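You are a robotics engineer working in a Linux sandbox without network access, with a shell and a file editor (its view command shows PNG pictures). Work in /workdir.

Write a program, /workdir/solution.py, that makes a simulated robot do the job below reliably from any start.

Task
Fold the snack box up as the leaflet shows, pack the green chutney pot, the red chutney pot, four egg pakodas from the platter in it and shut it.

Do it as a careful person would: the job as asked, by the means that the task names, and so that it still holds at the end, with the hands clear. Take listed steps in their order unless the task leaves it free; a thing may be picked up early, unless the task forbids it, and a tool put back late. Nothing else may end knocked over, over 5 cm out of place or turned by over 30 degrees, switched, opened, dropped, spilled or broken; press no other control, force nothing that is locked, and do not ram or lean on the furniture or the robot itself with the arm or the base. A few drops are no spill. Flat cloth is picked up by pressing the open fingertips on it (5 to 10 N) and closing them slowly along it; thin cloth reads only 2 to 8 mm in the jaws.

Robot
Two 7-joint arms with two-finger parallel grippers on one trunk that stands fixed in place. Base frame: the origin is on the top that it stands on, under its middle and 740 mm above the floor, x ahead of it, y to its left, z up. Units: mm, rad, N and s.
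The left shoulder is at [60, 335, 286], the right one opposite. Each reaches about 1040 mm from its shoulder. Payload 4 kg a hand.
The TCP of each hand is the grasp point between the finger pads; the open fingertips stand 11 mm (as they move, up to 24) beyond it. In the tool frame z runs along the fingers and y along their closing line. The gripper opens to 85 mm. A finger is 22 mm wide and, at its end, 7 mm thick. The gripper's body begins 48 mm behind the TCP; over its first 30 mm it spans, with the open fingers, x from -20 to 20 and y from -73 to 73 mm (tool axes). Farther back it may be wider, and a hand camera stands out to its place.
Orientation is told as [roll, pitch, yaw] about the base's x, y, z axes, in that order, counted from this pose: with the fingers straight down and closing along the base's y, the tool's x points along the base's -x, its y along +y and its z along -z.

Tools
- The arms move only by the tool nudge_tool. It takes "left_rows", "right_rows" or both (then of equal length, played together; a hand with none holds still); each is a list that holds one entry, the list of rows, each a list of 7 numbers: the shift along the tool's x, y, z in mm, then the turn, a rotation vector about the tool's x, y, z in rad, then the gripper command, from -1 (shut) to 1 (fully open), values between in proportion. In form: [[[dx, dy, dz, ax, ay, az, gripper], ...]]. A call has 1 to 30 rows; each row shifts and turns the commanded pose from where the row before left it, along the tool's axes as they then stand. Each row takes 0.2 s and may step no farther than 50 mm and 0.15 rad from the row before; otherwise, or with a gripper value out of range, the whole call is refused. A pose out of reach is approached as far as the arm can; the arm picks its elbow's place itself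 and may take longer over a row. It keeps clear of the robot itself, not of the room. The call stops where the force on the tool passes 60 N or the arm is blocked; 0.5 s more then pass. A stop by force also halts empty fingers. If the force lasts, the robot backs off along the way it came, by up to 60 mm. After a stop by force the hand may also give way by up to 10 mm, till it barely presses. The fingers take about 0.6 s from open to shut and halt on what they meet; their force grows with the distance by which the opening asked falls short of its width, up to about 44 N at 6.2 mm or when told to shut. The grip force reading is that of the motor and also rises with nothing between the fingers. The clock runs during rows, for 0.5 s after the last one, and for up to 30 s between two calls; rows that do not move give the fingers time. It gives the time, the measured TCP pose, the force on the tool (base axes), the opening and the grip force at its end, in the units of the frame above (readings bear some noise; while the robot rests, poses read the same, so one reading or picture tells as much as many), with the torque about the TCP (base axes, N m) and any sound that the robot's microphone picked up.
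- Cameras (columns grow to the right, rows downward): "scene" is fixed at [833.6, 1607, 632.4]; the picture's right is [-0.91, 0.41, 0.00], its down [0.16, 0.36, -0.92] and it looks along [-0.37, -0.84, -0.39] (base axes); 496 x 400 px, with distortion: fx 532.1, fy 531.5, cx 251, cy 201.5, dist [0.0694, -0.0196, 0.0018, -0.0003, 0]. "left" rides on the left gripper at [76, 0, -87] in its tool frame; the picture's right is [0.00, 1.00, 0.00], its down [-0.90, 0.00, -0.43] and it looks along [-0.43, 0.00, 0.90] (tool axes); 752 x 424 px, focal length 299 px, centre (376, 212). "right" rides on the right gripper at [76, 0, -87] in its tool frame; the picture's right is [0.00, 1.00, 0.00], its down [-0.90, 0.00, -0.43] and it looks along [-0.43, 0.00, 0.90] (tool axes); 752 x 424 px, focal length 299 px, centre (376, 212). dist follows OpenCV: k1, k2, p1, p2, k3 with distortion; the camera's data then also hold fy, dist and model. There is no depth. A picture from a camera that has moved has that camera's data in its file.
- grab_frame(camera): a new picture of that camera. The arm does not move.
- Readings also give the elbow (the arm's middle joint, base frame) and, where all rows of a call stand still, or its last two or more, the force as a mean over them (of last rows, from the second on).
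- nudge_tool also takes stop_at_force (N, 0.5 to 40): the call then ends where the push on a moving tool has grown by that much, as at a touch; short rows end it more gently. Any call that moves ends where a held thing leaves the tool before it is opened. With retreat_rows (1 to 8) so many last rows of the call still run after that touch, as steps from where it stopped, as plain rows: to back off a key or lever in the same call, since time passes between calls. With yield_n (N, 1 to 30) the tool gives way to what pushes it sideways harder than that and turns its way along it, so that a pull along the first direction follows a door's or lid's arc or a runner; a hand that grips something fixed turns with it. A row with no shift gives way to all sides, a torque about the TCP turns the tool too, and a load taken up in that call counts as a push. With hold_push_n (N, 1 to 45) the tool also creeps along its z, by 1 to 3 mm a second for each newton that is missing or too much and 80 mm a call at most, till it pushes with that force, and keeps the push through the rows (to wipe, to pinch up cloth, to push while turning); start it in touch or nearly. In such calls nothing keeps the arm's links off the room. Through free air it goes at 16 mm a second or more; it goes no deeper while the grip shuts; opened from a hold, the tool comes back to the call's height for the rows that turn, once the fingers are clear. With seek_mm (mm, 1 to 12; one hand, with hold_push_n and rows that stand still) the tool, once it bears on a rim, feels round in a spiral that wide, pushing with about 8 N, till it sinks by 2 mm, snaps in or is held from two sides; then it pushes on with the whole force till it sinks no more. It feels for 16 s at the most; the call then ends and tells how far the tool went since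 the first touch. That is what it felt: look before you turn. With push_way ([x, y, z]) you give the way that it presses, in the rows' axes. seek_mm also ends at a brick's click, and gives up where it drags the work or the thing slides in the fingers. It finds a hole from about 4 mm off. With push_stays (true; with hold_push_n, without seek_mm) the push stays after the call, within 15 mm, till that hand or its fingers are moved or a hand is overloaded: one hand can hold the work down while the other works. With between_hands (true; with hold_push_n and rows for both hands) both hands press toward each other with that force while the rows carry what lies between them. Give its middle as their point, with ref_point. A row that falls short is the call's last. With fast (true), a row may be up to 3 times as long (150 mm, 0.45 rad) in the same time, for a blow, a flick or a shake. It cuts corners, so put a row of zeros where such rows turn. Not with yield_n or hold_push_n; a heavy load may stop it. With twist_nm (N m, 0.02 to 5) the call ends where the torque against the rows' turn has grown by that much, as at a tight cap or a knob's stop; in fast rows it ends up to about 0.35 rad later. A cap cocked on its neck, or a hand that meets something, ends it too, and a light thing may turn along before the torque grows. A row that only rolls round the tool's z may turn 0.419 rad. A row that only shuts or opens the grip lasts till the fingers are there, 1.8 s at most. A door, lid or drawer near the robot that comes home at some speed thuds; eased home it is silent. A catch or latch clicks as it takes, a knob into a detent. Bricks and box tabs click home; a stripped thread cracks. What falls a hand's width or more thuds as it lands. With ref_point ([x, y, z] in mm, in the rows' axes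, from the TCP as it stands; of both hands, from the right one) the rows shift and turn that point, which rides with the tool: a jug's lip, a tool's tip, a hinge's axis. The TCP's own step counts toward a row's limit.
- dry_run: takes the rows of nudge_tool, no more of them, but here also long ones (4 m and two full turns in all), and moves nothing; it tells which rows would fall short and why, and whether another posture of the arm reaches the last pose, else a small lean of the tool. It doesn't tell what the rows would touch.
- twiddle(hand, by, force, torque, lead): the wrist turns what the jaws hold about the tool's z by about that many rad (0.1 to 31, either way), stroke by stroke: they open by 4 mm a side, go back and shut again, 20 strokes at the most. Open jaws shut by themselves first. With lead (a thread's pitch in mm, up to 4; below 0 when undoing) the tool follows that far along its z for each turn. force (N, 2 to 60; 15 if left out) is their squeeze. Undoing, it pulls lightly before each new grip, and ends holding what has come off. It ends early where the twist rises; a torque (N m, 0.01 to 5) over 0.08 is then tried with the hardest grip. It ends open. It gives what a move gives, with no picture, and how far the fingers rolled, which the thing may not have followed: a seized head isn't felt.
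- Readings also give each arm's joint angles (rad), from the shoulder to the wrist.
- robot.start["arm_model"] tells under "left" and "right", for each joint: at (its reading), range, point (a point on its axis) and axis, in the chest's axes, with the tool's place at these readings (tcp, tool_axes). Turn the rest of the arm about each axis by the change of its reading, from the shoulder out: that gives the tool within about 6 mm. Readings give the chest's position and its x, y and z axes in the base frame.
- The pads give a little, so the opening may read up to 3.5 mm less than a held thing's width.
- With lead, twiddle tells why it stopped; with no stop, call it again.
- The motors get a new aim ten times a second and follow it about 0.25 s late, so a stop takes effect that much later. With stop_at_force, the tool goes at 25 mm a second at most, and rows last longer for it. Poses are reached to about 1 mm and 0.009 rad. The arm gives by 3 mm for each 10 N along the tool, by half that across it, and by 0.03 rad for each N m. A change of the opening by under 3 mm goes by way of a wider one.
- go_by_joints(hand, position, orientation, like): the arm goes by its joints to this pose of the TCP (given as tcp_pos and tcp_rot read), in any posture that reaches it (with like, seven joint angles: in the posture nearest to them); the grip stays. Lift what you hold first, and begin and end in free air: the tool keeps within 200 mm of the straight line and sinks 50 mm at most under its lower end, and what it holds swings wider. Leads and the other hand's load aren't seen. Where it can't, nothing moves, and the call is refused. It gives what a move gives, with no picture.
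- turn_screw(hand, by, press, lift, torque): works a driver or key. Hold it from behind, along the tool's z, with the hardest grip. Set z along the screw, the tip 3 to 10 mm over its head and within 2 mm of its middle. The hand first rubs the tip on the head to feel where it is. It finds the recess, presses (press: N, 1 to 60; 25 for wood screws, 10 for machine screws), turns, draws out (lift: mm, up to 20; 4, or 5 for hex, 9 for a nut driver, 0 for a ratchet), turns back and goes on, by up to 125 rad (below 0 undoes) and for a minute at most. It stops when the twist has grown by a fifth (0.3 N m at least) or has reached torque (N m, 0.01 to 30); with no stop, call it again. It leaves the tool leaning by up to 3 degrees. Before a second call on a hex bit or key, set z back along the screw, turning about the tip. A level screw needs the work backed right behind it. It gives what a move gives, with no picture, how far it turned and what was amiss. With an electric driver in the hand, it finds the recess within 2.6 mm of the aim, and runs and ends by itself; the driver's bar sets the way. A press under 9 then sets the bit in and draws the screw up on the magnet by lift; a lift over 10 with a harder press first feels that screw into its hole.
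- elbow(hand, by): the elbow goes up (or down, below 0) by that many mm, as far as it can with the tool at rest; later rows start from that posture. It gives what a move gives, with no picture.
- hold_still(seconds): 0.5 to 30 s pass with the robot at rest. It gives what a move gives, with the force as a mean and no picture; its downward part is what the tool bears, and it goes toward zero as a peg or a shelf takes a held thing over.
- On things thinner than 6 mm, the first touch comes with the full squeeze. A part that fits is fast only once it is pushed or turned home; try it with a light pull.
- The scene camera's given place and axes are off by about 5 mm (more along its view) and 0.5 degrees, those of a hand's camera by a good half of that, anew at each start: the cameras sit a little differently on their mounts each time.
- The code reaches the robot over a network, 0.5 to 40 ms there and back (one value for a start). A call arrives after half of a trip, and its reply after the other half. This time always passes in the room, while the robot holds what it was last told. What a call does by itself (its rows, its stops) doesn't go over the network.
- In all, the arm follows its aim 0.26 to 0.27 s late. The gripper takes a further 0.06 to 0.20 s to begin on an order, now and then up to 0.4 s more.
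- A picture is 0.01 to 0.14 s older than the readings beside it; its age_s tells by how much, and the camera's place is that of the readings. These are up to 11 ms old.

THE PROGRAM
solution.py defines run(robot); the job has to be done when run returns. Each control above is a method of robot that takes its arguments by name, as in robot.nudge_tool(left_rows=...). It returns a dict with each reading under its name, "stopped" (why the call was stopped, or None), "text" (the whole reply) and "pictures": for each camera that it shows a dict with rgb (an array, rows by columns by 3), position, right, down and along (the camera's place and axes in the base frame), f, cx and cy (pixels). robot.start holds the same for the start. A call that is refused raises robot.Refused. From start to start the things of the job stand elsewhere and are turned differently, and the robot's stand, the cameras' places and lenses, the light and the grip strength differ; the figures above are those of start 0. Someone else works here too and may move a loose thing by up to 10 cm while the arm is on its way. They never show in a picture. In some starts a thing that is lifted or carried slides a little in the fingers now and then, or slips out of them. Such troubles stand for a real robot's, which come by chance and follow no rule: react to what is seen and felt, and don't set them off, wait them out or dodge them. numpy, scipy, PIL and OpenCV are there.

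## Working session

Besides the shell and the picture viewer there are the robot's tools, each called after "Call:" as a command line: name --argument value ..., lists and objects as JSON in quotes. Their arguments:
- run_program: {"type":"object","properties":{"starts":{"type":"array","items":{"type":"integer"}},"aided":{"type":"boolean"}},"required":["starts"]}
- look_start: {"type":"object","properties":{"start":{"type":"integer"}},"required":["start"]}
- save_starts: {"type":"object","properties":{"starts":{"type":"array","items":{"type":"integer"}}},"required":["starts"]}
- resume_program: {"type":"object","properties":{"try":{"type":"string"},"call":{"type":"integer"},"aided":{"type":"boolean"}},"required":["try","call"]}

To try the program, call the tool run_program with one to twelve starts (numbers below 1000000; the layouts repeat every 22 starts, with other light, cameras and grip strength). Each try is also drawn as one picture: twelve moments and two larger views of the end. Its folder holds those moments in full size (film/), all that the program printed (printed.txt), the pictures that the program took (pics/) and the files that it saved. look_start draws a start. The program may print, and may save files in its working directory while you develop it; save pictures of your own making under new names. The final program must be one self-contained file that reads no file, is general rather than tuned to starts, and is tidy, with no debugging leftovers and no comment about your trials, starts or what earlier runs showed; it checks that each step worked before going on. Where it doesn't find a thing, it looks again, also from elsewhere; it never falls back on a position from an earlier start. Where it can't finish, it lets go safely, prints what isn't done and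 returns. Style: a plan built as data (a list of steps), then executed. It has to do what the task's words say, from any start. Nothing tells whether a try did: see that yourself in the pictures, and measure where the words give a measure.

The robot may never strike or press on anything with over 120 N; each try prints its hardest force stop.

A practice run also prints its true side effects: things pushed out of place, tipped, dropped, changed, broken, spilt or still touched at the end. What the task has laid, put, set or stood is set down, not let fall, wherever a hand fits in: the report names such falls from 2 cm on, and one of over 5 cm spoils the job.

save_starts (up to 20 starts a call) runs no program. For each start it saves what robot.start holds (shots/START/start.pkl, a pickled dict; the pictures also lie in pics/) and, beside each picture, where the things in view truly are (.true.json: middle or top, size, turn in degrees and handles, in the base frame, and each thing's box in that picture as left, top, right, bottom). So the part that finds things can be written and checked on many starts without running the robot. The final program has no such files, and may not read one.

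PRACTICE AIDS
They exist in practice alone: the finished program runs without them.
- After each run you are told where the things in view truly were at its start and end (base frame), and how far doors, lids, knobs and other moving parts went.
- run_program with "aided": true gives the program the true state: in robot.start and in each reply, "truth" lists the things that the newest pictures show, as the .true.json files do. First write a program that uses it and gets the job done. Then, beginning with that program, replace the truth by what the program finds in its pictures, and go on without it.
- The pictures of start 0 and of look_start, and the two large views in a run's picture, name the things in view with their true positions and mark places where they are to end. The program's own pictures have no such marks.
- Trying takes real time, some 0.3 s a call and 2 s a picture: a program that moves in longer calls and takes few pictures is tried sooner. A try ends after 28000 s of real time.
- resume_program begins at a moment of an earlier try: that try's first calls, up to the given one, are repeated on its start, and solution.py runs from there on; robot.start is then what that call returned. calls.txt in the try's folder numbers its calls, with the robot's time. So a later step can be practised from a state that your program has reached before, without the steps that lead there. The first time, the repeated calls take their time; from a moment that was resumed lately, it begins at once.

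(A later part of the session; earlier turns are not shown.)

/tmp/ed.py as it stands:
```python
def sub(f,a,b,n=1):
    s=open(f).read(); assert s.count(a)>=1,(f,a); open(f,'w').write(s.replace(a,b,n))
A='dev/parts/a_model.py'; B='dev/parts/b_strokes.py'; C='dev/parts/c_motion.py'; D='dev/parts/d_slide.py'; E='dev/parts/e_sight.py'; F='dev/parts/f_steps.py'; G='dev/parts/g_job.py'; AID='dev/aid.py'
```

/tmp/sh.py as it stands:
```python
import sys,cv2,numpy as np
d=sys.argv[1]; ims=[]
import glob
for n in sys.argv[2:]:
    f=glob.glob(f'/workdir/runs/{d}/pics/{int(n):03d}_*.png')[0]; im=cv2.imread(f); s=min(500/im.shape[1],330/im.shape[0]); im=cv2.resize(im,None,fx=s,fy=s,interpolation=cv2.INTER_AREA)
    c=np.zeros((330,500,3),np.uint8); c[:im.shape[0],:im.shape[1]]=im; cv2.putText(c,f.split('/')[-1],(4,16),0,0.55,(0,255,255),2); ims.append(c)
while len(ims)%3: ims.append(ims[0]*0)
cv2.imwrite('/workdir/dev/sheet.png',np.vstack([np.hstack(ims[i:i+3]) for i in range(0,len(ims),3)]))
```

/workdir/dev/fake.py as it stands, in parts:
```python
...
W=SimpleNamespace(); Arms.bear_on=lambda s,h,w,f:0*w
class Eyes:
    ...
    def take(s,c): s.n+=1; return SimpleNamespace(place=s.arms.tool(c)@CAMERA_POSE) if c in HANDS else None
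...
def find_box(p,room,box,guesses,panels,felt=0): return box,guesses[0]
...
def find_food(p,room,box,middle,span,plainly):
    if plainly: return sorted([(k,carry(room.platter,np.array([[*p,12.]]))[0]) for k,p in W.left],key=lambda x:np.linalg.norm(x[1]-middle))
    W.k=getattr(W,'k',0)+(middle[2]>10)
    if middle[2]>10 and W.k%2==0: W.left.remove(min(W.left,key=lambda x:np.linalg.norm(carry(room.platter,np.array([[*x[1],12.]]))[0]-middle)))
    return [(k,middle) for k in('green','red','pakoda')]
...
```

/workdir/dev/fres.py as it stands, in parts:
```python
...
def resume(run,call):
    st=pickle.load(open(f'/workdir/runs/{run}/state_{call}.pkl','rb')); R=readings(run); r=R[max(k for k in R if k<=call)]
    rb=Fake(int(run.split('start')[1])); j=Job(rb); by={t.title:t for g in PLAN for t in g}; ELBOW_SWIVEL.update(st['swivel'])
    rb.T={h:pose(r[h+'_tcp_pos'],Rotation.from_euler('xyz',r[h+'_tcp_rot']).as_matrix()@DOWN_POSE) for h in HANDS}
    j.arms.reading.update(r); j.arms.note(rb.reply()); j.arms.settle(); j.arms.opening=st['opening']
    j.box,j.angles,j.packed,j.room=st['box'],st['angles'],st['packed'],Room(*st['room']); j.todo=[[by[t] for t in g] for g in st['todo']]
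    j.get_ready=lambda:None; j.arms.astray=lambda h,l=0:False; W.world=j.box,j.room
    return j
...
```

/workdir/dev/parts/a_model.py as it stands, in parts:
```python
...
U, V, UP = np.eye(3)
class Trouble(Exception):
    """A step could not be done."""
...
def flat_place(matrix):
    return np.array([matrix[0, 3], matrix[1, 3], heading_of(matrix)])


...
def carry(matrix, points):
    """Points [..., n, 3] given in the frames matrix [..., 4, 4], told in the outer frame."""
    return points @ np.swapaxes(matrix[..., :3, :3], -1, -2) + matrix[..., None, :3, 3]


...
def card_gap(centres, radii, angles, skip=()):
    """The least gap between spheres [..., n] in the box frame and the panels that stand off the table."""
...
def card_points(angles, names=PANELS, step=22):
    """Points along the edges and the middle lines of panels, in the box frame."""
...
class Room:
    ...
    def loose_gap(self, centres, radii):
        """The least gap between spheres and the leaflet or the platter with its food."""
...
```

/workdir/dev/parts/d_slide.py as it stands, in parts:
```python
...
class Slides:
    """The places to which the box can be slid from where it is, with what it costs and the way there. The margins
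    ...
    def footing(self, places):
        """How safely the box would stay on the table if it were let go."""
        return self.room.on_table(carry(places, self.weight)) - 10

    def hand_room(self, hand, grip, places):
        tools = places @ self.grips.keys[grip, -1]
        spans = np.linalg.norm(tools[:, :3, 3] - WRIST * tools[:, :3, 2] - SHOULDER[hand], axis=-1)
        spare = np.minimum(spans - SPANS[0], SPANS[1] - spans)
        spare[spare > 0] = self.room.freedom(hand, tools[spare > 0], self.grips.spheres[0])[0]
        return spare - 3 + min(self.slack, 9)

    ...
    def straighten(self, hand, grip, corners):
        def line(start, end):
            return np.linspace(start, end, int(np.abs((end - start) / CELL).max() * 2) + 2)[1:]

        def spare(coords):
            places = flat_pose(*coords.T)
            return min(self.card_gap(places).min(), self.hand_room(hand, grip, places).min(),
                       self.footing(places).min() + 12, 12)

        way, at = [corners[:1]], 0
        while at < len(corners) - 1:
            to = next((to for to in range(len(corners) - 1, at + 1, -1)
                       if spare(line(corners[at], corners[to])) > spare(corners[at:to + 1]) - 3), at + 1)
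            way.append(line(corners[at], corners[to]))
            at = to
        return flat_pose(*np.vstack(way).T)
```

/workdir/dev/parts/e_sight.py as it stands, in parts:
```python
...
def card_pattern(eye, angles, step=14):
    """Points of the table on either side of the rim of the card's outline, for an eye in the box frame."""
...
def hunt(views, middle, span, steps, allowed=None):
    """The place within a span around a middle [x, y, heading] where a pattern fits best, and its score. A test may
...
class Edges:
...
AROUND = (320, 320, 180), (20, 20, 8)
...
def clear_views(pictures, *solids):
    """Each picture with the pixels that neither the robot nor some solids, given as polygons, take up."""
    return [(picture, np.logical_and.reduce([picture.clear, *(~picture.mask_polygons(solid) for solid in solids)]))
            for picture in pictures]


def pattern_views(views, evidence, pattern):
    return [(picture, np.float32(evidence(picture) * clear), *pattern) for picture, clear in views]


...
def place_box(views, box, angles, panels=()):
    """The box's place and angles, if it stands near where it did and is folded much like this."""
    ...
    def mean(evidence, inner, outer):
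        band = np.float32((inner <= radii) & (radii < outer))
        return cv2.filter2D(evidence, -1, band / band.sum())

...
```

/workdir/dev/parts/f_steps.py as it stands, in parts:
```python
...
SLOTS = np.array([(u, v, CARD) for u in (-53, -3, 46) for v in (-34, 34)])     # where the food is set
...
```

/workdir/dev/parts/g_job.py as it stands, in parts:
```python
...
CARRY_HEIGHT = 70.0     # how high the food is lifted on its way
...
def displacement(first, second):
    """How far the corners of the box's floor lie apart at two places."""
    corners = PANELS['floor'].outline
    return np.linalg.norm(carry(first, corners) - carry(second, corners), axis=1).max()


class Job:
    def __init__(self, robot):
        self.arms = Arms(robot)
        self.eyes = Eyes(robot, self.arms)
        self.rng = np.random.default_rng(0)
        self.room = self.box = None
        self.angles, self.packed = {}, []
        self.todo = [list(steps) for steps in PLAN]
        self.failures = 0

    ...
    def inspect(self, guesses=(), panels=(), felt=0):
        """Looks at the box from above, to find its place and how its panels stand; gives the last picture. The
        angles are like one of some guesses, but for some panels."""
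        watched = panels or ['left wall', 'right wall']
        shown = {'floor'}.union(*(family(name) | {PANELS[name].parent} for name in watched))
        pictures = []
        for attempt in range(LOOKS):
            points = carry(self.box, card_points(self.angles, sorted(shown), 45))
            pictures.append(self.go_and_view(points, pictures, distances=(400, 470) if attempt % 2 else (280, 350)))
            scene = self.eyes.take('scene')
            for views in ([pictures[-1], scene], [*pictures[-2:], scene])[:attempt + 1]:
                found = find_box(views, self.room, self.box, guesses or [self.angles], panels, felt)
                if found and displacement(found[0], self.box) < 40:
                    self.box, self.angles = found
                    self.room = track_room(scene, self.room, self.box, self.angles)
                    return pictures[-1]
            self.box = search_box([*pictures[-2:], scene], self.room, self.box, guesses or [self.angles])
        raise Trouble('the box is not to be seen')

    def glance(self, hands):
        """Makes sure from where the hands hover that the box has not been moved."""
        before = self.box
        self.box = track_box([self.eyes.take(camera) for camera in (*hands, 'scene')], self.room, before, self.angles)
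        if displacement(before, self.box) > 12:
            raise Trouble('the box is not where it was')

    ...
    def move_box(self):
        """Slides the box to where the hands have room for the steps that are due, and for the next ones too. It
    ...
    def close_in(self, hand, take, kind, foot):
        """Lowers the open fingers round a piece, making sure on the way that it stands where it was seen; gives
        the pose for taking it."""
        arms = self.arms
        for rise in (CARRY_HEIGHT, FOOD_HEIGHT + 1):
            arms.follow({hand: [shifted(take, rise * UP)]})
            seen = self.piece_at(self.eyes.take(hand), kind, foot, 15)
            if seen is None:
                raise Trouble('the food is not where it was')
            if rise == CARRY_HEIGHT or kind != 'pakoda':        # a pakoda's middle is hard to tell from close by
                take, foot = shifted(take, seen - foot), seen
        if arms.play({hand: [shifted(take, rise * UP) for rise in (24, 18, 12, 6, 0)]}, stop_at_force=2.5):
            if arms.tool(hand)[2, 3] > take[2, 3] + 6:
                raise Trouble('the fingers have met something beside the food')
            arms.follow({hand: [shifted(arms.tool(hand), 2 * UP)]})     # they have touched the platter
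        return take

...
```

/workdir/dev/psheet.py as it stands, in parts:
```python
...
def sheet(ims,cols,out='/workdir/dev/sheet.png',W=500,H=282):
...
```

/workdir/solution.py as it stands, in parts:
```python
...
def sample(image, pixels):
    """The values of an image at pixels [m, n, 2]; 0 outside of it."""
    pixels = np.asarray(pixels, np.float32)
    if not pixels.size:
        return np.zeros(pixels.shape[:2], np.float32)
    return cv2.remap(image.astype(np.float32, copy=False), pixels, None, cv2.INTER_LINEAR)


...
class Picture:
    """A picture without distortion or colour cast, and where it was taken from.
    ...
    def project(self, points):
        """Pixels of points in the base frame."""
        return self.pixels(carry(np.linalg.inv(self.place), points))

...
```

View /workdir/dev/sheet.png

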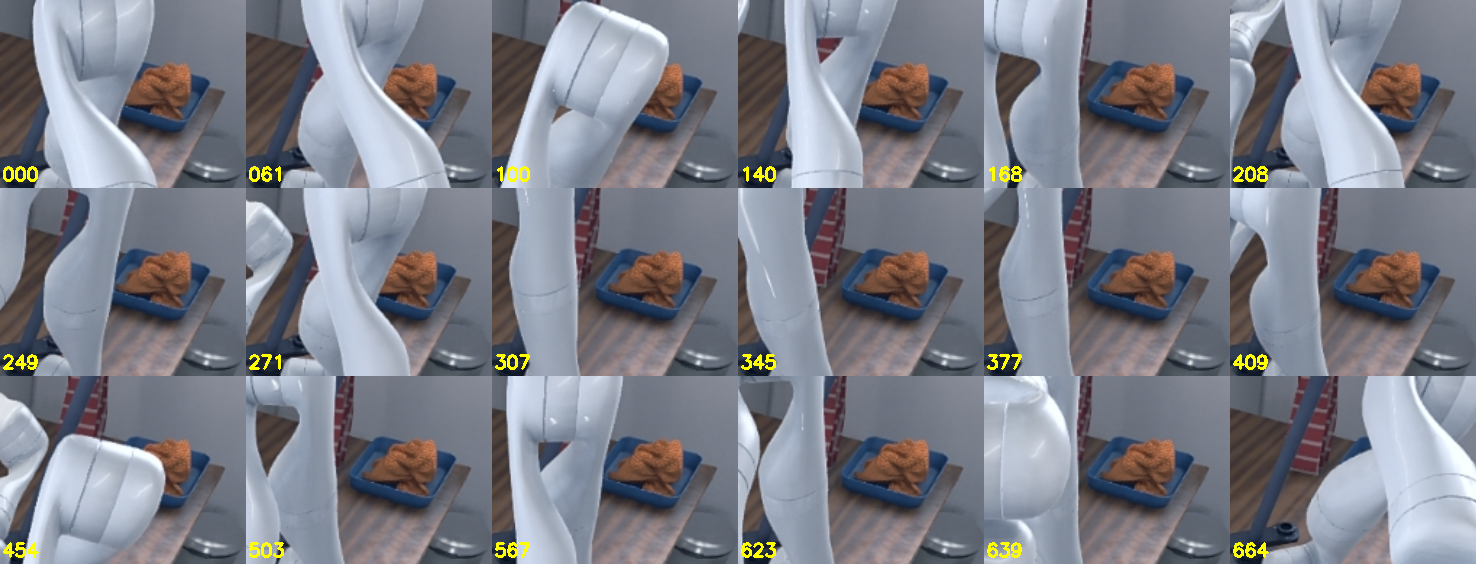

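View /workdir/dev/sheet2.png

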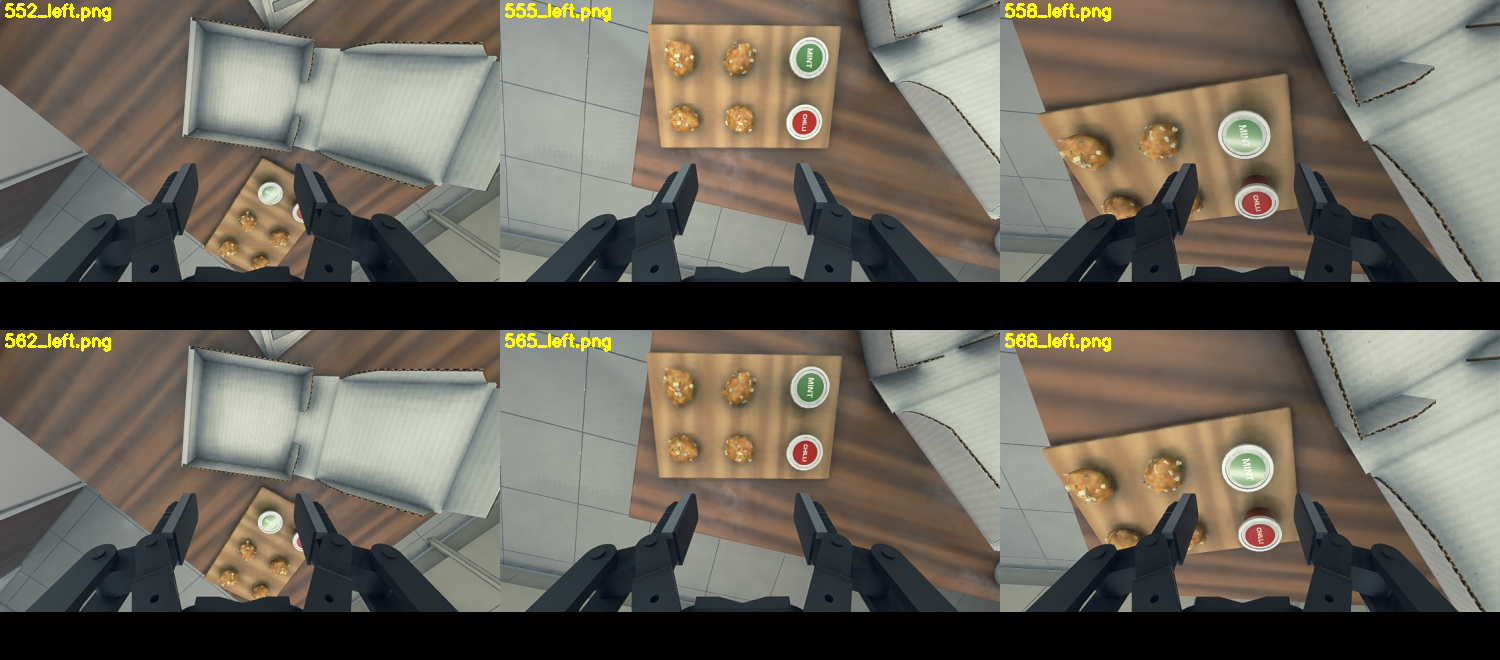

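```bash
cd /workdir; sed -n '/^def white_evidence/,/^def [a-z_]*(.*/p;/^def label_evidence/,/^def [a-z_]*(.*/p;/^def batter_evidence/,/^def find_food/p' dev/parts/e_sight.py; sed -n '/^class Picture/,/^def /p' dev/parts/e_sight.py | head -60; ls runs/083_start101/pics | grep png | tail -75 | sed 's/.png//; s/_left/L/; s/_right/R/; s/_scene/S/' | tr '\n' ' '
```

```text
def white_evidence(picture):
    return ramp(picture.tone, -0.85, -0.25)


def wood_evidence(picture):
def label_evidence(picture):
    red, yellow = picture.red, picture.yellow
    return {'green': np.minimum(ramp(red, -0.05, -0.15), ramp(yellow, -0.1, -0.02)),
            'red': ramp(red - 1.5 * yellow, 0.1, 0.25)}


def batter_evidence(picture, pixels):
def batter_evidence(picture, pixels):
    """For several depths of brown, as the light differs from spot to spot: where rough batter shows at pixels."""
    red, yellow = sample(picture.red, pixels), sample(picture.yellow, pixels)
    grain = sample(abs(picture.light - cv2.GaussianBlur(picture.light, (0, 0), 2.5)), pixels)
    fried = np.min([ramp(cv2.GaussianBlur(grain, (0, 0), 2), 0.01, 0.03), ramp(red - yellow, 0.2, 0.1),
                    ramp(red, 0, 0.08)], 0)
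    return [np.minimum(fried, ramp(red + yellow, depth - 0.07, depth + 0.07)) for depth in (0.4, 0.5, 0.6, 0.7, 0.8)]


def clear_views(pictures, *solids):
    """Each picture with the pixels that neither the robot nor some solids, given as polygons, take up."""
    return [(picture, np.logical_and.reduce([picture.clear, *(~picture.mask_polygons(solid) for solid in solids)]))
            for picture in pictures]


def pattern_views(views, evidence, pattern):
    return [(picture, np.float32(evidence(picture) * clear), *pattern) for picture, clear in views]


def room_patterns(views):
    return {'leaflet': pattern_views(views, white_evidence, leaflet_pattern()),
            'platter': pattern_views(views, platter_evidence, platter_pattern())}


def wood_votes(views, middle):
    """Points of the table's plane round a middle, and how much speaks for wood there. Wood that does not go on down
    to the table's underside is its rim, seen from outside."""
    grid = np.stack(np.meshgrid(*[np.arange(-1200.0, 1201, 12)] * 2, [0]), -1)[:, :, 0]
    votes = np.full(grid.shape[:2], -0.03)
    for picture, clear in views:
        top, bottom = (sample(wood_evidence(picture) * clear, picture.project(grid + middle - depth * UP))
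                       for depth in (0, TABLE_THICKNESS))
        votes += TRUST[picture.camera] * np.where(bottom < 0, np.minimum(top, bottom), top)
    return grid, votes


def find_table(views, middle):
    """The rectangle round a point that takes in the most wood and the least of anything else, as half planes."""
    grid, votes = wood_votes(views, middle)
    best = (-np.inf, None)
    for heading in np.arange(0, 90, 1.5):
        ways = np.array([level(heading + 90 * quarter) for quarter in range(4)])
        cells, limits = np.maximum(grid @ ways.T // 12, 0).astype(int), np.full(4, 30)
        for side in list(range(4)) * 3:
            limits[side] = cells.max()
            within = (cells <= limits).all(-1)
            gains = np.cumsum(np.bincount(cells[within, side], votes[within]))
            limits[side] = gains.argmax()
        if gains.max() > best[0]:
            best = gains.max(), np.column_stack([ways[:, :2], -12 * limits - ways @ middle])
    return best[1]


def find_room(pictures, box, leaflet, doubt):
    """The room round the flat blank, with the leaflet near a given place; None if it is not well seen."""
    patterns = room_patterns(clear_views(pictures, card_polygons(box, {})))
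    leaflet, leaflet_fit = hunt(patterns['leaflet'], flat_place(leaflet), *NEARBY)
    platter, platter_fit = hunt(patterns['platter'], *ANYWHERE)
    table = find_table(clear_views(pictures, card_polygons(box, {}), leaflet_polygons(leaflet)), box[:3, 3])
    wall = [*leaflet[:2, 1], -leaflet[:3, 1] @ leaflet[:3, 3] - BACKROOM]
    return Room(leaflet, platter, np.vstack([table, wall]), doubt) if min(leaflet_fit, platter_fit) > 0.3 else None


def survey(pictures):
    """The flat blank's place and the room round it, or None."""
    grid, votes = wood_votes(clear_views(pictures), 0)
    wood = grid[ndimage.binary_opening(votes > 0.1, iterations=4), :2]
    if not len(wood):
        return None
    table = Room(None, None, ConvexHull(wood).equations)

    def on_wood(places):
        return table.on_table(places[:, None, :3, 3]) > 10

    def readable(places):
        reader = carry(np.linalg.inv(places), box[None, :3, 3])[:, 0]
        return (reader[:, 1] < -LEAFLET[1] - 80) & on_wood(places)

    options, solids = [], []
    for _ in range(2):      # the leaflet may pass for the blank, so the second best gets a try too
        blank = pattern_views(clear_views(pictures, *solids), white_evidence, card_pattern(2000 * UP, {}))
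        box, fit = hunt(blank, *ANYWHERE, on_wood)
        solids = [card_polygons(box, {})]
        leaflet, leaflet_fit = hunt(room_patterns(clear_views(pictures, *solids))['leaflet'], *ANYWHERE, readable)
        options.append((fit + leaflet_fit, box, leaflet))
    fit, box, leaflet = max(options, key=lambda option: option[0])
    room = find_room(pictures, box, leaflet, 30)
    return (box, room) if room and fit > 0.8 else None


def track_room(picture, room, box, angles):
    """The room with the leaflet or the platter at a new place, if one of them has plainly been moved."""
    for name, views in room_patterns(clear_views([picture], card_polygons(box, angles))).items():
        before = flat_place(getattr(room, name))
        place, fit = hunt(views, before, *NEARBY)
        if fit > max(hunt(views, before, (8, 8, 2), (4, 4, 1))[1] + 0.15, 0.6):
            room = replace(room, **{name: place})
    return room


def place_box(views, box, angles, panels=()):
    """The box's place and angles, if it stands near where it did and is folded much like this."""
    rough = box
    for _ in range(2):
        patterns = [pattern_views([view], white_evidence,
                                  card_pattern((np.linalg.inv(rough) @ view[0].place)[:3, 3], angles))[0]
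                    for view in views]
        rough = hunt(patterns, flat_place(rough), *NEARBY)[0]
    states = [fit_edges(views, start, angles, (14, 8, 4, 3), panels) for start in (box, rough)]
    return max(states, key=lambda state: edge_score(views, *state))


def find_box(pictures, room, box, guesses, panels, felt=0):
    """The box's place and angles, from guesses that may be far off for some panels. None if the hands' cameras do
    not see the box well, or if the first of these panels might as well stand otherwise. felt is what the hands' feel
    has added to the score of the first guess, as it stands."""
    views, states = clear_views(pictures, leaflet_polygons(room.leaflet)), []
    near = [view for view in views if view[0].camera in HANDS]
    for angles in guesses:
        place, angles = place_box(views, box, angles, panels[:1])
        for name in panels:
            angles = sweep_panel(views, place, angles, name, 180 if name == panels[0] else 45)
        fixed = LOCKED if angles.get('front wall', 0) > 78 else {}
        loose = [name for name, angle in angles.items() if angle and name not in fixed]
        states.append(fit_edges(views, place, angles | fixed, (8, 5, 3, 3), loose))
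    place, angles = max(states, key=lambda state: edge_score(views, *state))
    if felt:
        first = place_box(views, box, guesses[0])
        if edge_score(views, *first) + felt > edge_score(views, place, angles) and well_seen(near, *first, 25):
            return first
    for name in panels[:1]:
        rivals = [rival for rival in states + [(place, option) for option in swept_angles(angles, name)[::2]]
                  if abs(rival[1].get(name, 0) - angles.get(name, 0)) > 20]
        if edge_score(views, place, angles) < max(edge_score(views, *rival) for rival in rivals) + 2:
            return None
    return (place, angles) if well_seen(near, place, angles, 25) else None


def track_box(pictures, room, box, angles):
    """The box's place, which is far from where it was only if the pictures speak plainly for that."""
    views = clear_views(pictures, leaflet_polygons(room.leaflet))
    near = fit_edges(views, box, angles, (6, 4, 3), leeway=1.0)[0]
    far = place_box(views, box, angles)[0]
    if edge_score(views, far, angles) > edge_score(views, near, angles) + 7 and well_seen(views, far, angles, 20):
        return far
    return near if well_seen(views, near, angles, 20) else box


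def search_box(pictures, room, box, guesses):
    """The place of a box that may be far from where it was, and turned any way."""
    views, states = clear_views(pictures, leaflet_polygons(room.leaflet)), []
    for angles in guesses:
        pattern = card_pattern(2000 * UP, angles)
        rough = hunt(pattern_views(views, white_evidence, pattern), flat_place(box), *AROUND)[0]
        states += [place_box(views, start, angles) for start in (box, rough, rough @ flat_pose(0, 0, 180))]
    place, angles = max(states, key=lambda state: edge_score(views, *state))
    return place if well_seen(views, place, angles, 20) else box


def calibrate(pictures, room, box, leeway):
    """Fits a camera's mount, and the blank's place with some leeway, to its pictures; gives that place, or None if
    they do not all agree with it."""
    views = clear_views(pictures, leaflet_polygons(room.leaflet))
    pictures[0].mounts[pictures[0].camera] = np.eye(4)
    place = fit_edges(views, box, {}, (14, 8, 4, 3, 3), camera=pictures[0].camera, leeway=leeway)[0]
    return place if all(well_seen([view], place, {}, 5) for view in views) else None


def find_food(picture, room, box, middle, span, plainly):
class Picture:
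    """A picture without distortion or colour cast, and where it was taken from.

    light, red and yellow are the logarithms of brightness, red over green and green over blue, all 0 on lit card.
    tone is high on card, even in the shade, and low on wood and on the card's cut edges."""

    def __init__(self, camera, shot, mounts, body):
        self.camera, self.mounts = camera, mounts
        self.given = pose(shot['position'], tool_axes(np.array(shot['along']), np.array(shot['right'])))
        self.lens = np.array([[shot['f'], 0, shot['cx']], [0, shot.get('fy', shot['f']), shot['cy']], [0, 0, 1.0]])
        rgb = np.asarray(shot['rgb'], np.float32)
        self.size = rgb.shape[1::-1]
        if shot.get('dist') is not None:
            maps = cv2.initUndistortRectifyMap(self.lens, np.array(shot['dist'], float), None, self.lens, self.size,
                                               cv2.CV_32FC1)
            rgb = cv2.remap(rgb, *maps, cv2.INTER_LINEAR, borderMode=cv2.BORDER_REPLICATE)
        logs = np.log(cv2.GaussianBlur(rgb, (0, 0), 0.7) + 8)
        colours = logs @ np.float32([[1 / 3, 1, 0], [1 / 3, -1, 1], [1 / 3, 0, -1]])
        some = colours[::COARSE, ::COARSE].reshape(-1, 3)
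        whiteness = some[:, 0] - some[:, 1:].sum(1) - 9 * np.maximum(np.hypot(*some[:, 1:].T) - 0.12, 0)
        white = np.median(some[whiteness >= np.percentile(whiteness, 91)], 0)
        self.light, self.red, self.yellow = np.moveaxis(colours - white, -1, 0)
        self.tone = self.light - 4 * np.maximum(self.red, -0.05)
        mast = (self.light < -0.7) & (self.light + 5 * (self.red + self.yellow) < -2) & (self.red < 0.03)
        mast = ndimage.binary_dilation(ndimage.binary_opening(mast, iterations=3), iterations=4)
        self.clear = ~self.mask_spheres(*body) & ~mast

    @property
    def place(self):
        return self.given @ self.mounts[self.camera]

    def project(self, points):
        """Pixels of points in the base frame."""
        return self.pixels(carry(np.linalg.inv(self.place), points))

    def pixels(self, local):
        """Pixels of points in the camera's frame; those behind it land far outside."""
        slopes = np.where(local[..., 2:] > 10, local[..., :2] / np.maximum(local[..., 2:], 10), 9)
        return slopes * self.lens.diagonal()[:2] + self.lens[:2, 2]

    def rays(self, pixels):
        return np.column_stack([(pixels - self.lens[:2, 2]) / self.lens.diagonal()[:2], np.ones(len(pixels))])

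    def mask(self, covers):
        """The pixels whose rays, in the camera's frame, pass a test."""
        grid = np.stack(np.meshgrid(*(np.arange(size // COARSE) for size in self.size)), -1)
        covered = covers(self.rays(grid.reshape(-1, 2) * COARSE + (COARSE - 1) / 2)).reshape(grid.shape[:2])
        return cv2.resize(np.float32(covered), self.size) > 0.1

    def mask_spheres(self, centres, radii):
        centres = carry(np.linalg.inv(self.place), centres)
        apart = np.linalg.norm(centres, axis=1) > radii + 25
        return self.mask(lambda rays: hidden(np.zeros(3), 3000 * rays, centres[apart], radii[apart]))

    def mask_polygons(self, polygons):
        local = carry(np.linalg.inv(self.place), polygons)
        return self.mask(lambda rays: np.isfinite(depths(rays, local)).any(0))


# ---------------------------------------------------------------- finding things roughly
511S 515L 517L 520L 522L 529L 530S 534L 536L 540L 542L 550L 551S 556L 560L 562L 570L 571S 576L 581L 583L 590L 591S 594L 597L 599L 607L 608S 612L 618L 621L 623L 631L 632S 638L 642L 644L 652L 653S 659L 663L 665L 674L 675S 680L 684L 686L 694L 695S 700L 704L 706L 715L 716S 722L 726L 728L 736L 737S 743L 747L 749L 757L 758S 763L 767L 769L 777L 778S 782L 790R 791L 792S 819L 820S 
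```

```bash
cd /workdir; python /tmp/sh.py 083_start101 581 583 597 599 642 644 663 665 769; cat > /tmp/gl.py <<'E'
import json,glob,cv2,numpy as np
src=open('/workdir/solution.py').read(); exec(src)
def load(run,n):
    f=glob.glob(f'/workdir/runs/{run}/pics/{n:03d}_*.png')[0]; s=json.load(open(f[:-4]+'.json')); s['rgb']=cv2.imread(f)[...,::-1]; cam=f[:-4].split('_')[-1]
    return Picture(cam,s,{cam:np.eye(4)},(np.array([[0,0,-5000.]]),np.array([1.])))
if __name__=='__main__':
    print(open(glob.glob('/workdir/runs/083_start100/pics/558*.json')[0]).read()[:400])
    for n in (558,555):
        p=load('083_start100',n)
        for nm,c in (('green',[511,537,32]),('red',[444,577,32])):
            g=np.array([[c[0]+x,c[1]+y,c[2]] for x in range(-12,13,2) for y in range(-12,13,2)],float); px=p.project(g)
            print(n,nm,*[np.percentile(sample(a,px),[10,30,50,70,90]).round(2) for a in (p.red,p.yellow,p.light)])
E
python /tmp/gl.py
```

```text
{"position": [564.8, 488.9, 195.0], "right": [-0.6396, -0.7687, -0.0002], "down": [-0.6925, 0.5761, 0.434], "along": [-0.3335, 0.2777, -0.9009], "f": 299.1, "cx": 376.0, "cy": 212.0, "age_s": 0.088}Traceback (most recent call last):
  File "/tmp/gl.py", line 12, in <module>
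    print(n,nm,*[np.percentile(sample(a,px),[10,30,50,70,90]).round(2) for a in (p.red,p.yellow,p.light)])
                               ~~~~~~^^^^^^
  File "<string>", line 1256, in sample
cv2.error: OpenCV(4.12.0) /io/opencv/modules/imgproc/src/imgwarp.cpp:1821: error: (-215:Assertion failed) ((map1.type() == CV_32FC2 || map1.type() == CV_16SC2) && map2.empty()) || (map1.type() == CV_32FC1 && map2.type() == CV_32FC1) in function 'remap'
```

View /workdir/dev/sheet.png

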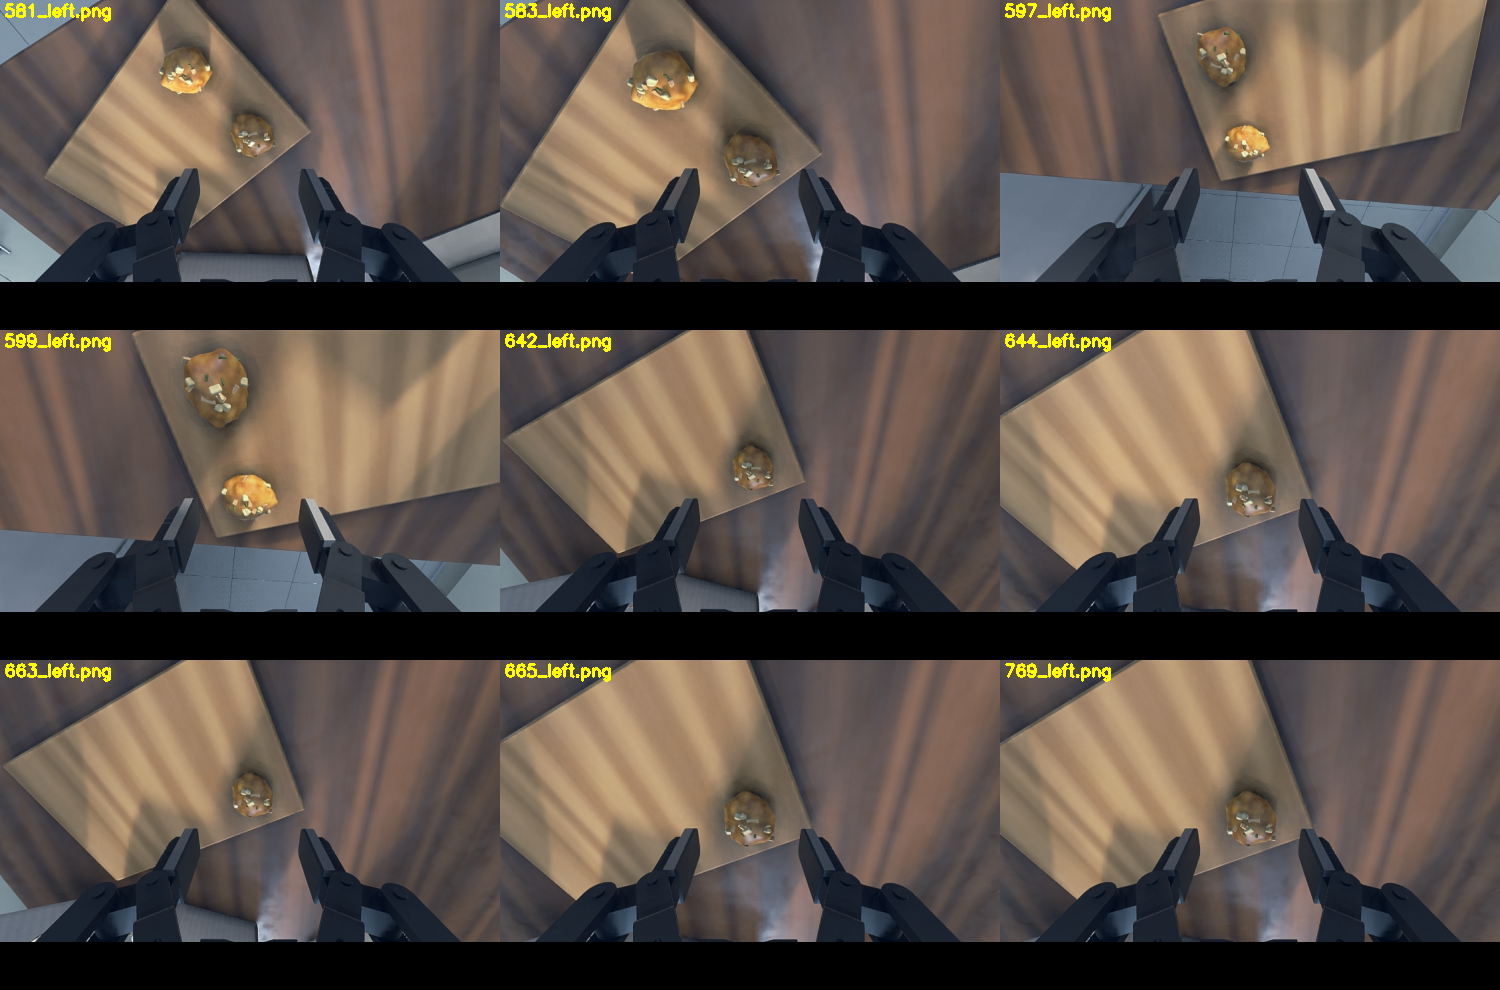

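```bash
cd /workdir; cat > /tmp/sh2.py <<'E'
import sys,cv2,numpy as np,glob,json
d='/workdir/runs/083_start108/'
fs=sorted(glob.glob(d+'pics/*_right.png'))+sorted(glob.glob(d+'pics/*_left.png'))
for f in sorted(fs,key=lambda f:f.split('/')[-1]):
    s=json.load(open(f[:-4]+'.json')); 
    if s['position'][1]<-120 or s['position'][0]<0 or s['position'][1]>750 or abs(s['along'][2])<0.6: print(f.split('/')[-1][:-4],np.round(s['position']).astype(int),np.round(s['along'],1),end=' | ')
E
python /tmp/sh2.py; ls runs/083_start108/film; python - <<'E'
import cv2,glob,numpy as np
d='/workdir/runs/083_start108/pics/'
a=[cv2.resize(cv2.imread(f),(752,424)) if 'scene' not in f else cv2.copyMakeBorder(cv2.imread(f),0,24,0,256,0) for f in [d+'000_right.png',d+'000_left.png',d+'000_scene.png',d+'664_scene.png']]
cv2.imwrite('/workdir/dev/sheet.png',np.vstack([np.hstack(a[:2]),np.hstack(a[2:])]))
E
```

```text
000_left [135 781 340] [ 0.4 -0.  -0.9] | 000_right [ 255 -266  284] [ 0.8  0.1 -0.6] | 041_left [160 588 138] [ 0.2 -0.8 -0.6] | 121_left [140 594 137] [ 0.2 -0.8 -0.6] | 187_left [110 584 135] [ 0.5 -0.6 -0.6] | 229_left [375 543 148] [ 0.1 -0.8 -0.6] | 269_right [234 371 136] [-0.1  0.8 -0.6] | 316_right [284 302 133] [ 0.3  0.7 -0.6] | 387_right [224 307 137] [ 0.3  0.8 -0.6] | 596_left [254 942 214] [-0.  -0.7 -0.8] | 00_0s.png
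01_97s.png
02_171s.png
03_329s.png
04_442s.png
05_563s.png
06_680s.png
07_800s.png
08_877s.png
09_956s.png
10_1026s.png
11_1079s.png
```

View /workdir/dev/sheet.png

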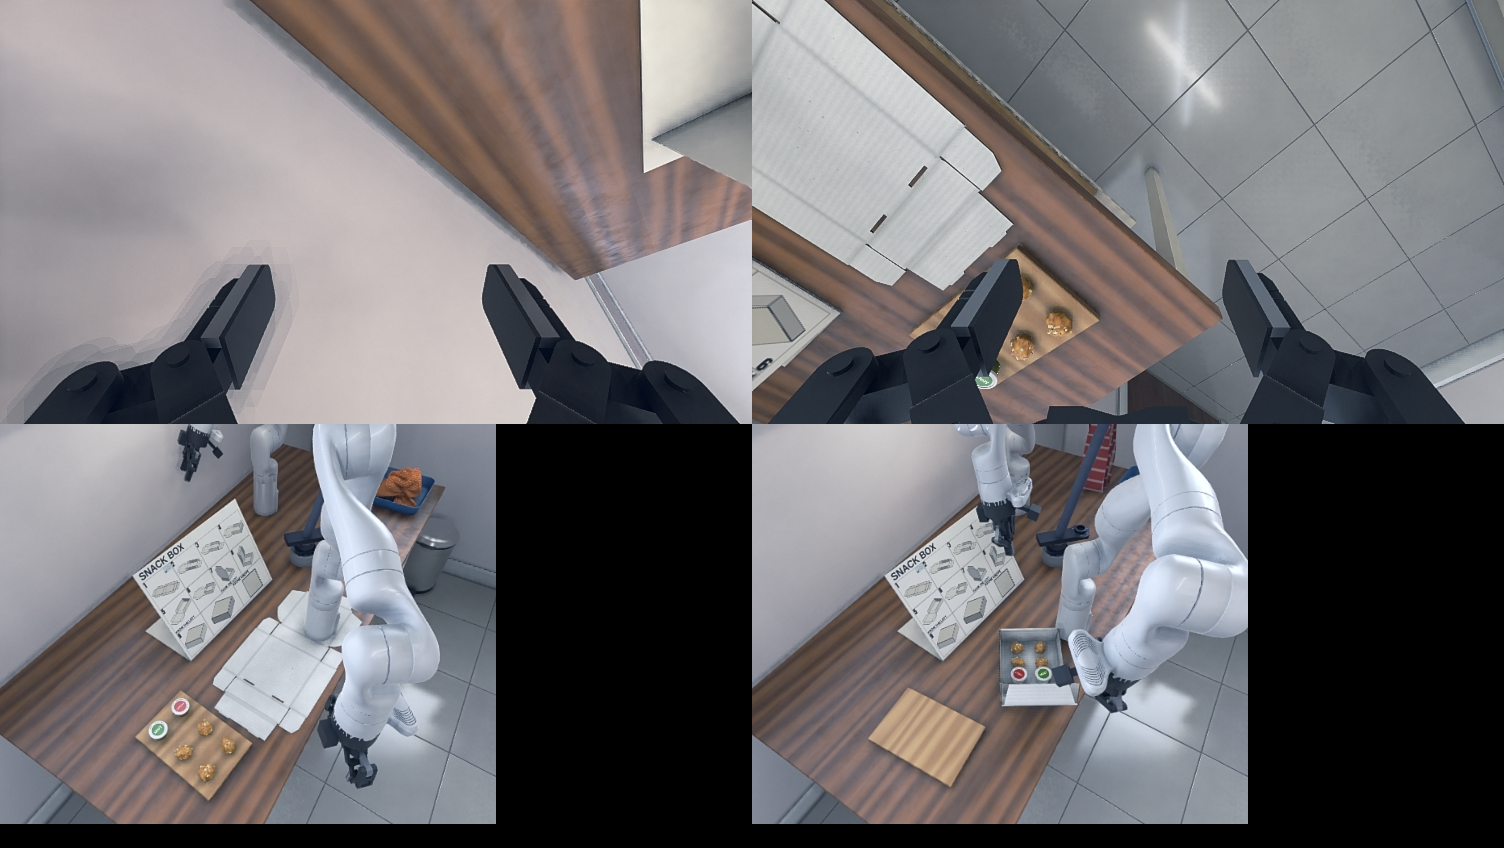

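```bash
cd /workdir; cat > /tmp/sc.py <<'E'
import glob,cv2,numpy as np
fs=sorted(glob.glob('/workdir/runs/083_start108/pics/*_scene.png')); ims=[cv2.imread(f).astype(float) for f in fs]
ch=[(i,abs(ims[i][300:345,110:150]-ims[i-1][300:345,110:150]).mean()) for i in range(1,len(fs))]
print([(fs[i].split('/')[-1][:3],round(c)) for i,c in ch if c>4])
idx=[i for i,c in ch if c>8][:3]; out=[]
for i in idx:
    for k in (i-1,i):
        im=cv2.imread(fs[k])[100:400,80:420].copy(); cv2.putText(im,fs[k].split('/')[-1][:3],(2,20),0,0.6,(0,255,255),2); out.append(im)
while len(out)%4: out.append(out[0]*0)
cv2.imwrite('/workdir/dev/sheet.png',np.vstack([np.hstack(out[i:i+4]) for i in range(0,len(out),4)]))
E
python /tmp/sc.py; sed -n '/    def loose_gap/,/^$/p' dev/parts/a_model.py; sed -n '/^class Room/,/def /p' dev/parts/a_model.py
```

```text
[('447', 21), ('484', 13), ('567', 6)]
    def loose_gap(self, centres, radii):
        """The least gap between spheres and the leaflet or the platter with its food."""
        x, y, z = np.moveaxis(carry(np.linalg.inv(self.leaflet), centres), -1, 0)
        face = z * sin(30) - (y + LEAFLET[1]) * cos(30)
        section = np.max([face, y - LEAFLET[1], z - LEAFLET[2]], 0)
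        ends = abs(x) - LEAFLET[0]
        leaflet = np.where((section > 0) & (ends > 0), np.hypot(section, ends), np.maximum(section, ends))
        beyond = abs(carry(np.linalg.inv(self.platter), centres)) - [*PLATTER[:2], self.platter_height]
        platter = np.linalg.norm(np.maximum(beyond, 0), axis=-1) + np.minimum(beyond.max(-1), 0)
        return (np.minimum(leaflet, platter) - radii).min(-1) - self.doubt

class Room:
    leaflet: np.ndarray
    platter: np.ndarray
    table: np.ndarray           # half planes that bound a part of the table known to be there
    doubt: float = 0.0          # how far the leaflet and the platter may be from these places
    platter_height: float = PLATTER[2] + FOOD_HEIGHT
    shunned: list = field(default_factory=list)     # hands, with places of their wrists at which they got stuck
    maps: tuple = field(default=None, init=False)

    def loose_gap(self, centres, radii):
```

View /workdir/dev/sheet.png

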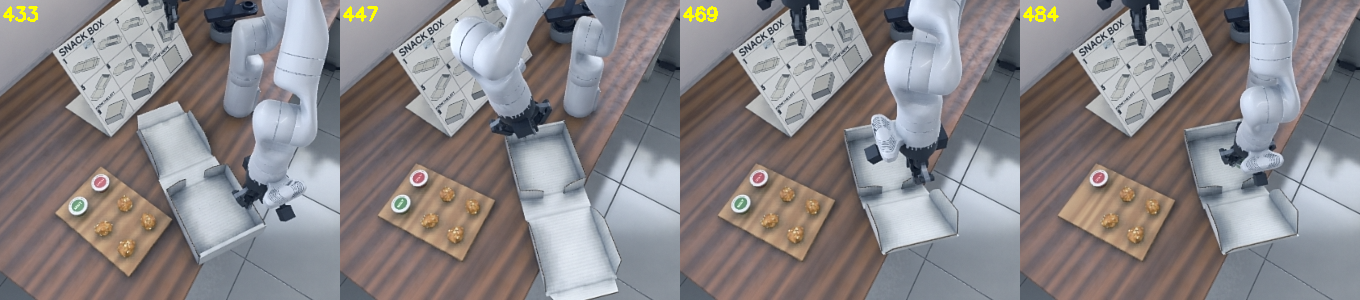

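```bash
cd /workdir; ls runs/083_start108/pics | grep png | awk -F_ '$1>=405 && $1<=470' | tr '\n' ' '; ls runs/081_start42/state* | xargs -n1 basename | tr '\n' ' '; cat > /tmp/r108.py <<'E'
exec(open('/workdir/dev/fres.py').read().rsplit("if __name__",1)[0])
import json,glob,cv2
def load(run,n):
    f=glob.glob(f'/workdir/runs/{run}/pics/{n:03d}_*.png')[0]; s=json.load(open(f[:-4]+'.json')); s['rgb']=cv2.imread(f)[...,::-1]; cam=f[:-4].split('_')[-1]
    return Picture(cam,s,{cam:np.eye(4)},(np.array([[0,0,-5000.]]),np.array([1.])))
for c in sorted(int(f.split('_')[-1][:-4]) for f in glob.glob('/workdir/runs/081_start42/state_*')):
    st=pickle.load(open(f'/workdir/runs/081_start42/state_{c}.pkl','rb'))
    if st['todo'] and st['todo'][0]==['raise the back wall']: break
j=resume('081_start42',c); print(c,flat_place(j.box).round(),flat_place(j.room.platter).round())
for n,g in ((433,(330,560,80)),(447,(270,450,-100))):
    v=clear_views([load('083_start108',n)]); 
    b=hunt(pattern_views(v,white_evidence,card_pattern(2000*UP,j.angles)),np.array(g,float),*AROUND)[0]; b=place_box(v,b,j.angles)[0]; print(n,flat_place(b).round())
    if n==433: j.box=b
W.world=j.box,j.room
pts=card_points(j.angles)
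def sl(h,g,p,o):
    print(h,'from',flat_place(p[0]).round(),'to',flat_place(p[-1]).round(),'gaps',[round(float(j.room.loose_gap(carry(q,pts),0))) for q in p[::2]]); print([tuple(flat_place(q).round().astype(int).tolist()) for q in p[::6]])
j.slide=sl; j.inspect=lambda:None
o=Slides.__init__
def ini(s,room,box,angles,grips,slack): print('slack',slack); o(s,room,box,angles,grips,slack)
Slides.__init__=ini
j.move_box()
E
OMP_NUM_THREADS=1 timeout 200 python /tmp/r108.py 2>&1 | tail -14 | cut -c1-420
```

```text
407_left.png 408_right.png 409_scene.png 428_left.png 429_scene.png 432_left.png 433_scene.png 446_left.png 447_scene.png 452_right.png 453_left.png 454_scene.png 468_left.png 469_scene.png state_102.pkl state_132.pkl state_147.pkl state_169.pkl state_191.pkl state_213.pkl state_238.pkl state_264.pkl state_276.pkl state_307.pkl state_32.pkl state_322.pkl state_351.pkl state_374.pkl state_394.pkl state_418.pkl state_444.pkl state_468.pkl state_486.pkl state_503.pkl state_523.pkl state_542.pkl state_556.pkl state_56.pkl state_581.pkl state_606.pkl state_633.pkl state_659.pkl state_706.pkl state_720.pkl state_756.pkl state_82.pkl 468 [254. 633.  98.] [ 488.  592. -142.]
433 [237. 650. 101.]
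447 [219. 506. -91.]
slack 0
left from [237. 650. 101.] to [237. 490. -91.] gaps [18, 22, 24, 22, 18, 12, 8, 0, -9, 1, 12, 22, 27, 29, 30, 29, 26, 19, 10, 11, 16, 23, 30, 39, 49, 61, 71, 70, 66, 60, 52, 41, 27]
[(237, 650, 101), (237, 635, 83), (237, 621, 66), (237, 606, 48), (237, 591, 30), (237, 576, 13), (237, 562, -5), (237, 547, -23), (237, 532, -41), (237, 517, -58), (237, 503, -76)]
```

```bash
cd /workdir; cat > /tmp/e6.py <<'E'
exec(open('/tmp/ed.py').read())
sub(D,"""            return min(self.card_gap(places).min(), self.hand_room(hand, grip, places).min(),
                       self.footing(places).min() + 12, 12)
""","""            margins = self.card_gap(places), self.hand_room(hand, grip, places), self.footing(places) + 12
            return np.minimum(np.min(margins, 1), 12)
""")
sub(D,"""                       if spare(line(corners[at], corners[to])) > spare(corners[at:to + 1]) - 3), at + 1)
""","""                       if (spare(line(corners[at], corners[to])) > spare(corners[at:to + 1]) - 3).all()), at + 1)
""")
sub(G,"""            if seen is None:
                raise Trouble('the food is not where it was')
            if rise == CARRY_HEIGHT or kind != 'pakoda':        # a pakoda's middle is hard to tell from close by
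""","""            if seen is None:
                if self.failures < 2:       # else glare or shade may hide it from close by, and the touch has to tell
                    raise Trouble('the food is not where it was')
            elif rise == CARRY_HEIGHT or kind != 'pakoda':      # a pakoda's middle is hard to tell from close by
""")
sub(G,"""            scene = self.eyes.take('scene')
            for views in ([pictures[-1], scene], [*pictures[-2:], scene])[:attempt + 1]:
                found = find_box(views, self.room, self.box, guesses or [self.angles], panels, felt)
                if found and displacement(found[0], self.box) < 40:
""","""            scene = self.eyes.take('scene')
            gaping = self.shows_contents(pictures[-1])
            if gaping:
                guesses, felt = [guess for guess in guesses if not is_covered(guess)], 0
            for views in ([pictures[-1], scene], [*pictures[-2:], scene])[:attempt + 1]:
                found = find_box(views, self.room, self.box, guesses or [self.angles], panels, felt)
                if found and displacement(found[0], self.box) < 40 and not (gaping and is_covered(found[1])):
""")
sub(G,"""    def glance(self, hands):
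""","""    def shows_contents(self, picture):
        \"\"\"Whether the box is full and a picture shows some of the food in it.\"\"\"
        return (len(self.packed) == len(SLOTS)
                and len(find_food(picture, self.room, self.box, self.box[:3, 3], 160, True)) > 1)

    def glance(self, hands):
""")
sub(G,"""class Job:
""","""def is_covered(angles):
    return angles.get('lid', 0) > 80


class Job:
""")
E
python /tmp/e6.py; awk 'length>120' dev/parts/*.py; OMP_NUM_THREADS=1 timeout 200 python /tmp/r108.py 2>&1 | tail -3 | cut -c1-420; grep -n "def card_points" -A14 dev/parts/a_model.py; grep -n "MAP_STEP" dev/parts/a_model.py | head -1; grep -n "shows_contents\|is_packed\|find_food\|inspect" dev/fake.py | cut -c1-160
```

```text
slack 0
left from [237. 650. 101.] to [237. 490. -91.] gaps [18, 20, 23, 27, 32, 38, 40, 43, 44, 43, 42, 39, 32, 23, 16, 14, 27, 30, 32, 27, 18, 12, 25, 39, 54, 71, 78, 86, 89, 82, 74, 65, 54, 41, 27]
[(237, 650, 101), (237, 690, 85), (237, 710, 69), (237, 710, 53), (228, 701, 36), (217, 681, 20), (223, 624, 3), (229, 566, -14), (235, 509, -31), (237, 490, -48), (237, 490, -65), (237, 490, -82)]
185:def card_points(angles, names=PANELS, step=22):
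186-    """Points along the edges and the middle lines of panels, in the box frame."""
187-    points, frames = [], panel_frames(angles)
188-    for name in names:
189-        corners = carry(frames[name], PANELS[name].outline)
190-        lines = list(zip(corners, np.roll(corners, -1, 0)))
191-        if PANELS[name].width > 100:
192-            lines += [(corners[0], corners[2]), (corners[1], corners[3])]
193-        points += [np.linspace(start, end, int(np.linalg.norm(end - start) / step) + 1, endpoint=False)
194-                   for start, end in lines]
195-    return np.vstack(points)
196-
197-
198-# ---------------------------------------------------------------- the robot
199-
318:MAP_SPAN, MAP_STEP = 1200, 4
35:def find_food(p,room,box,middle,span,plainly):
```

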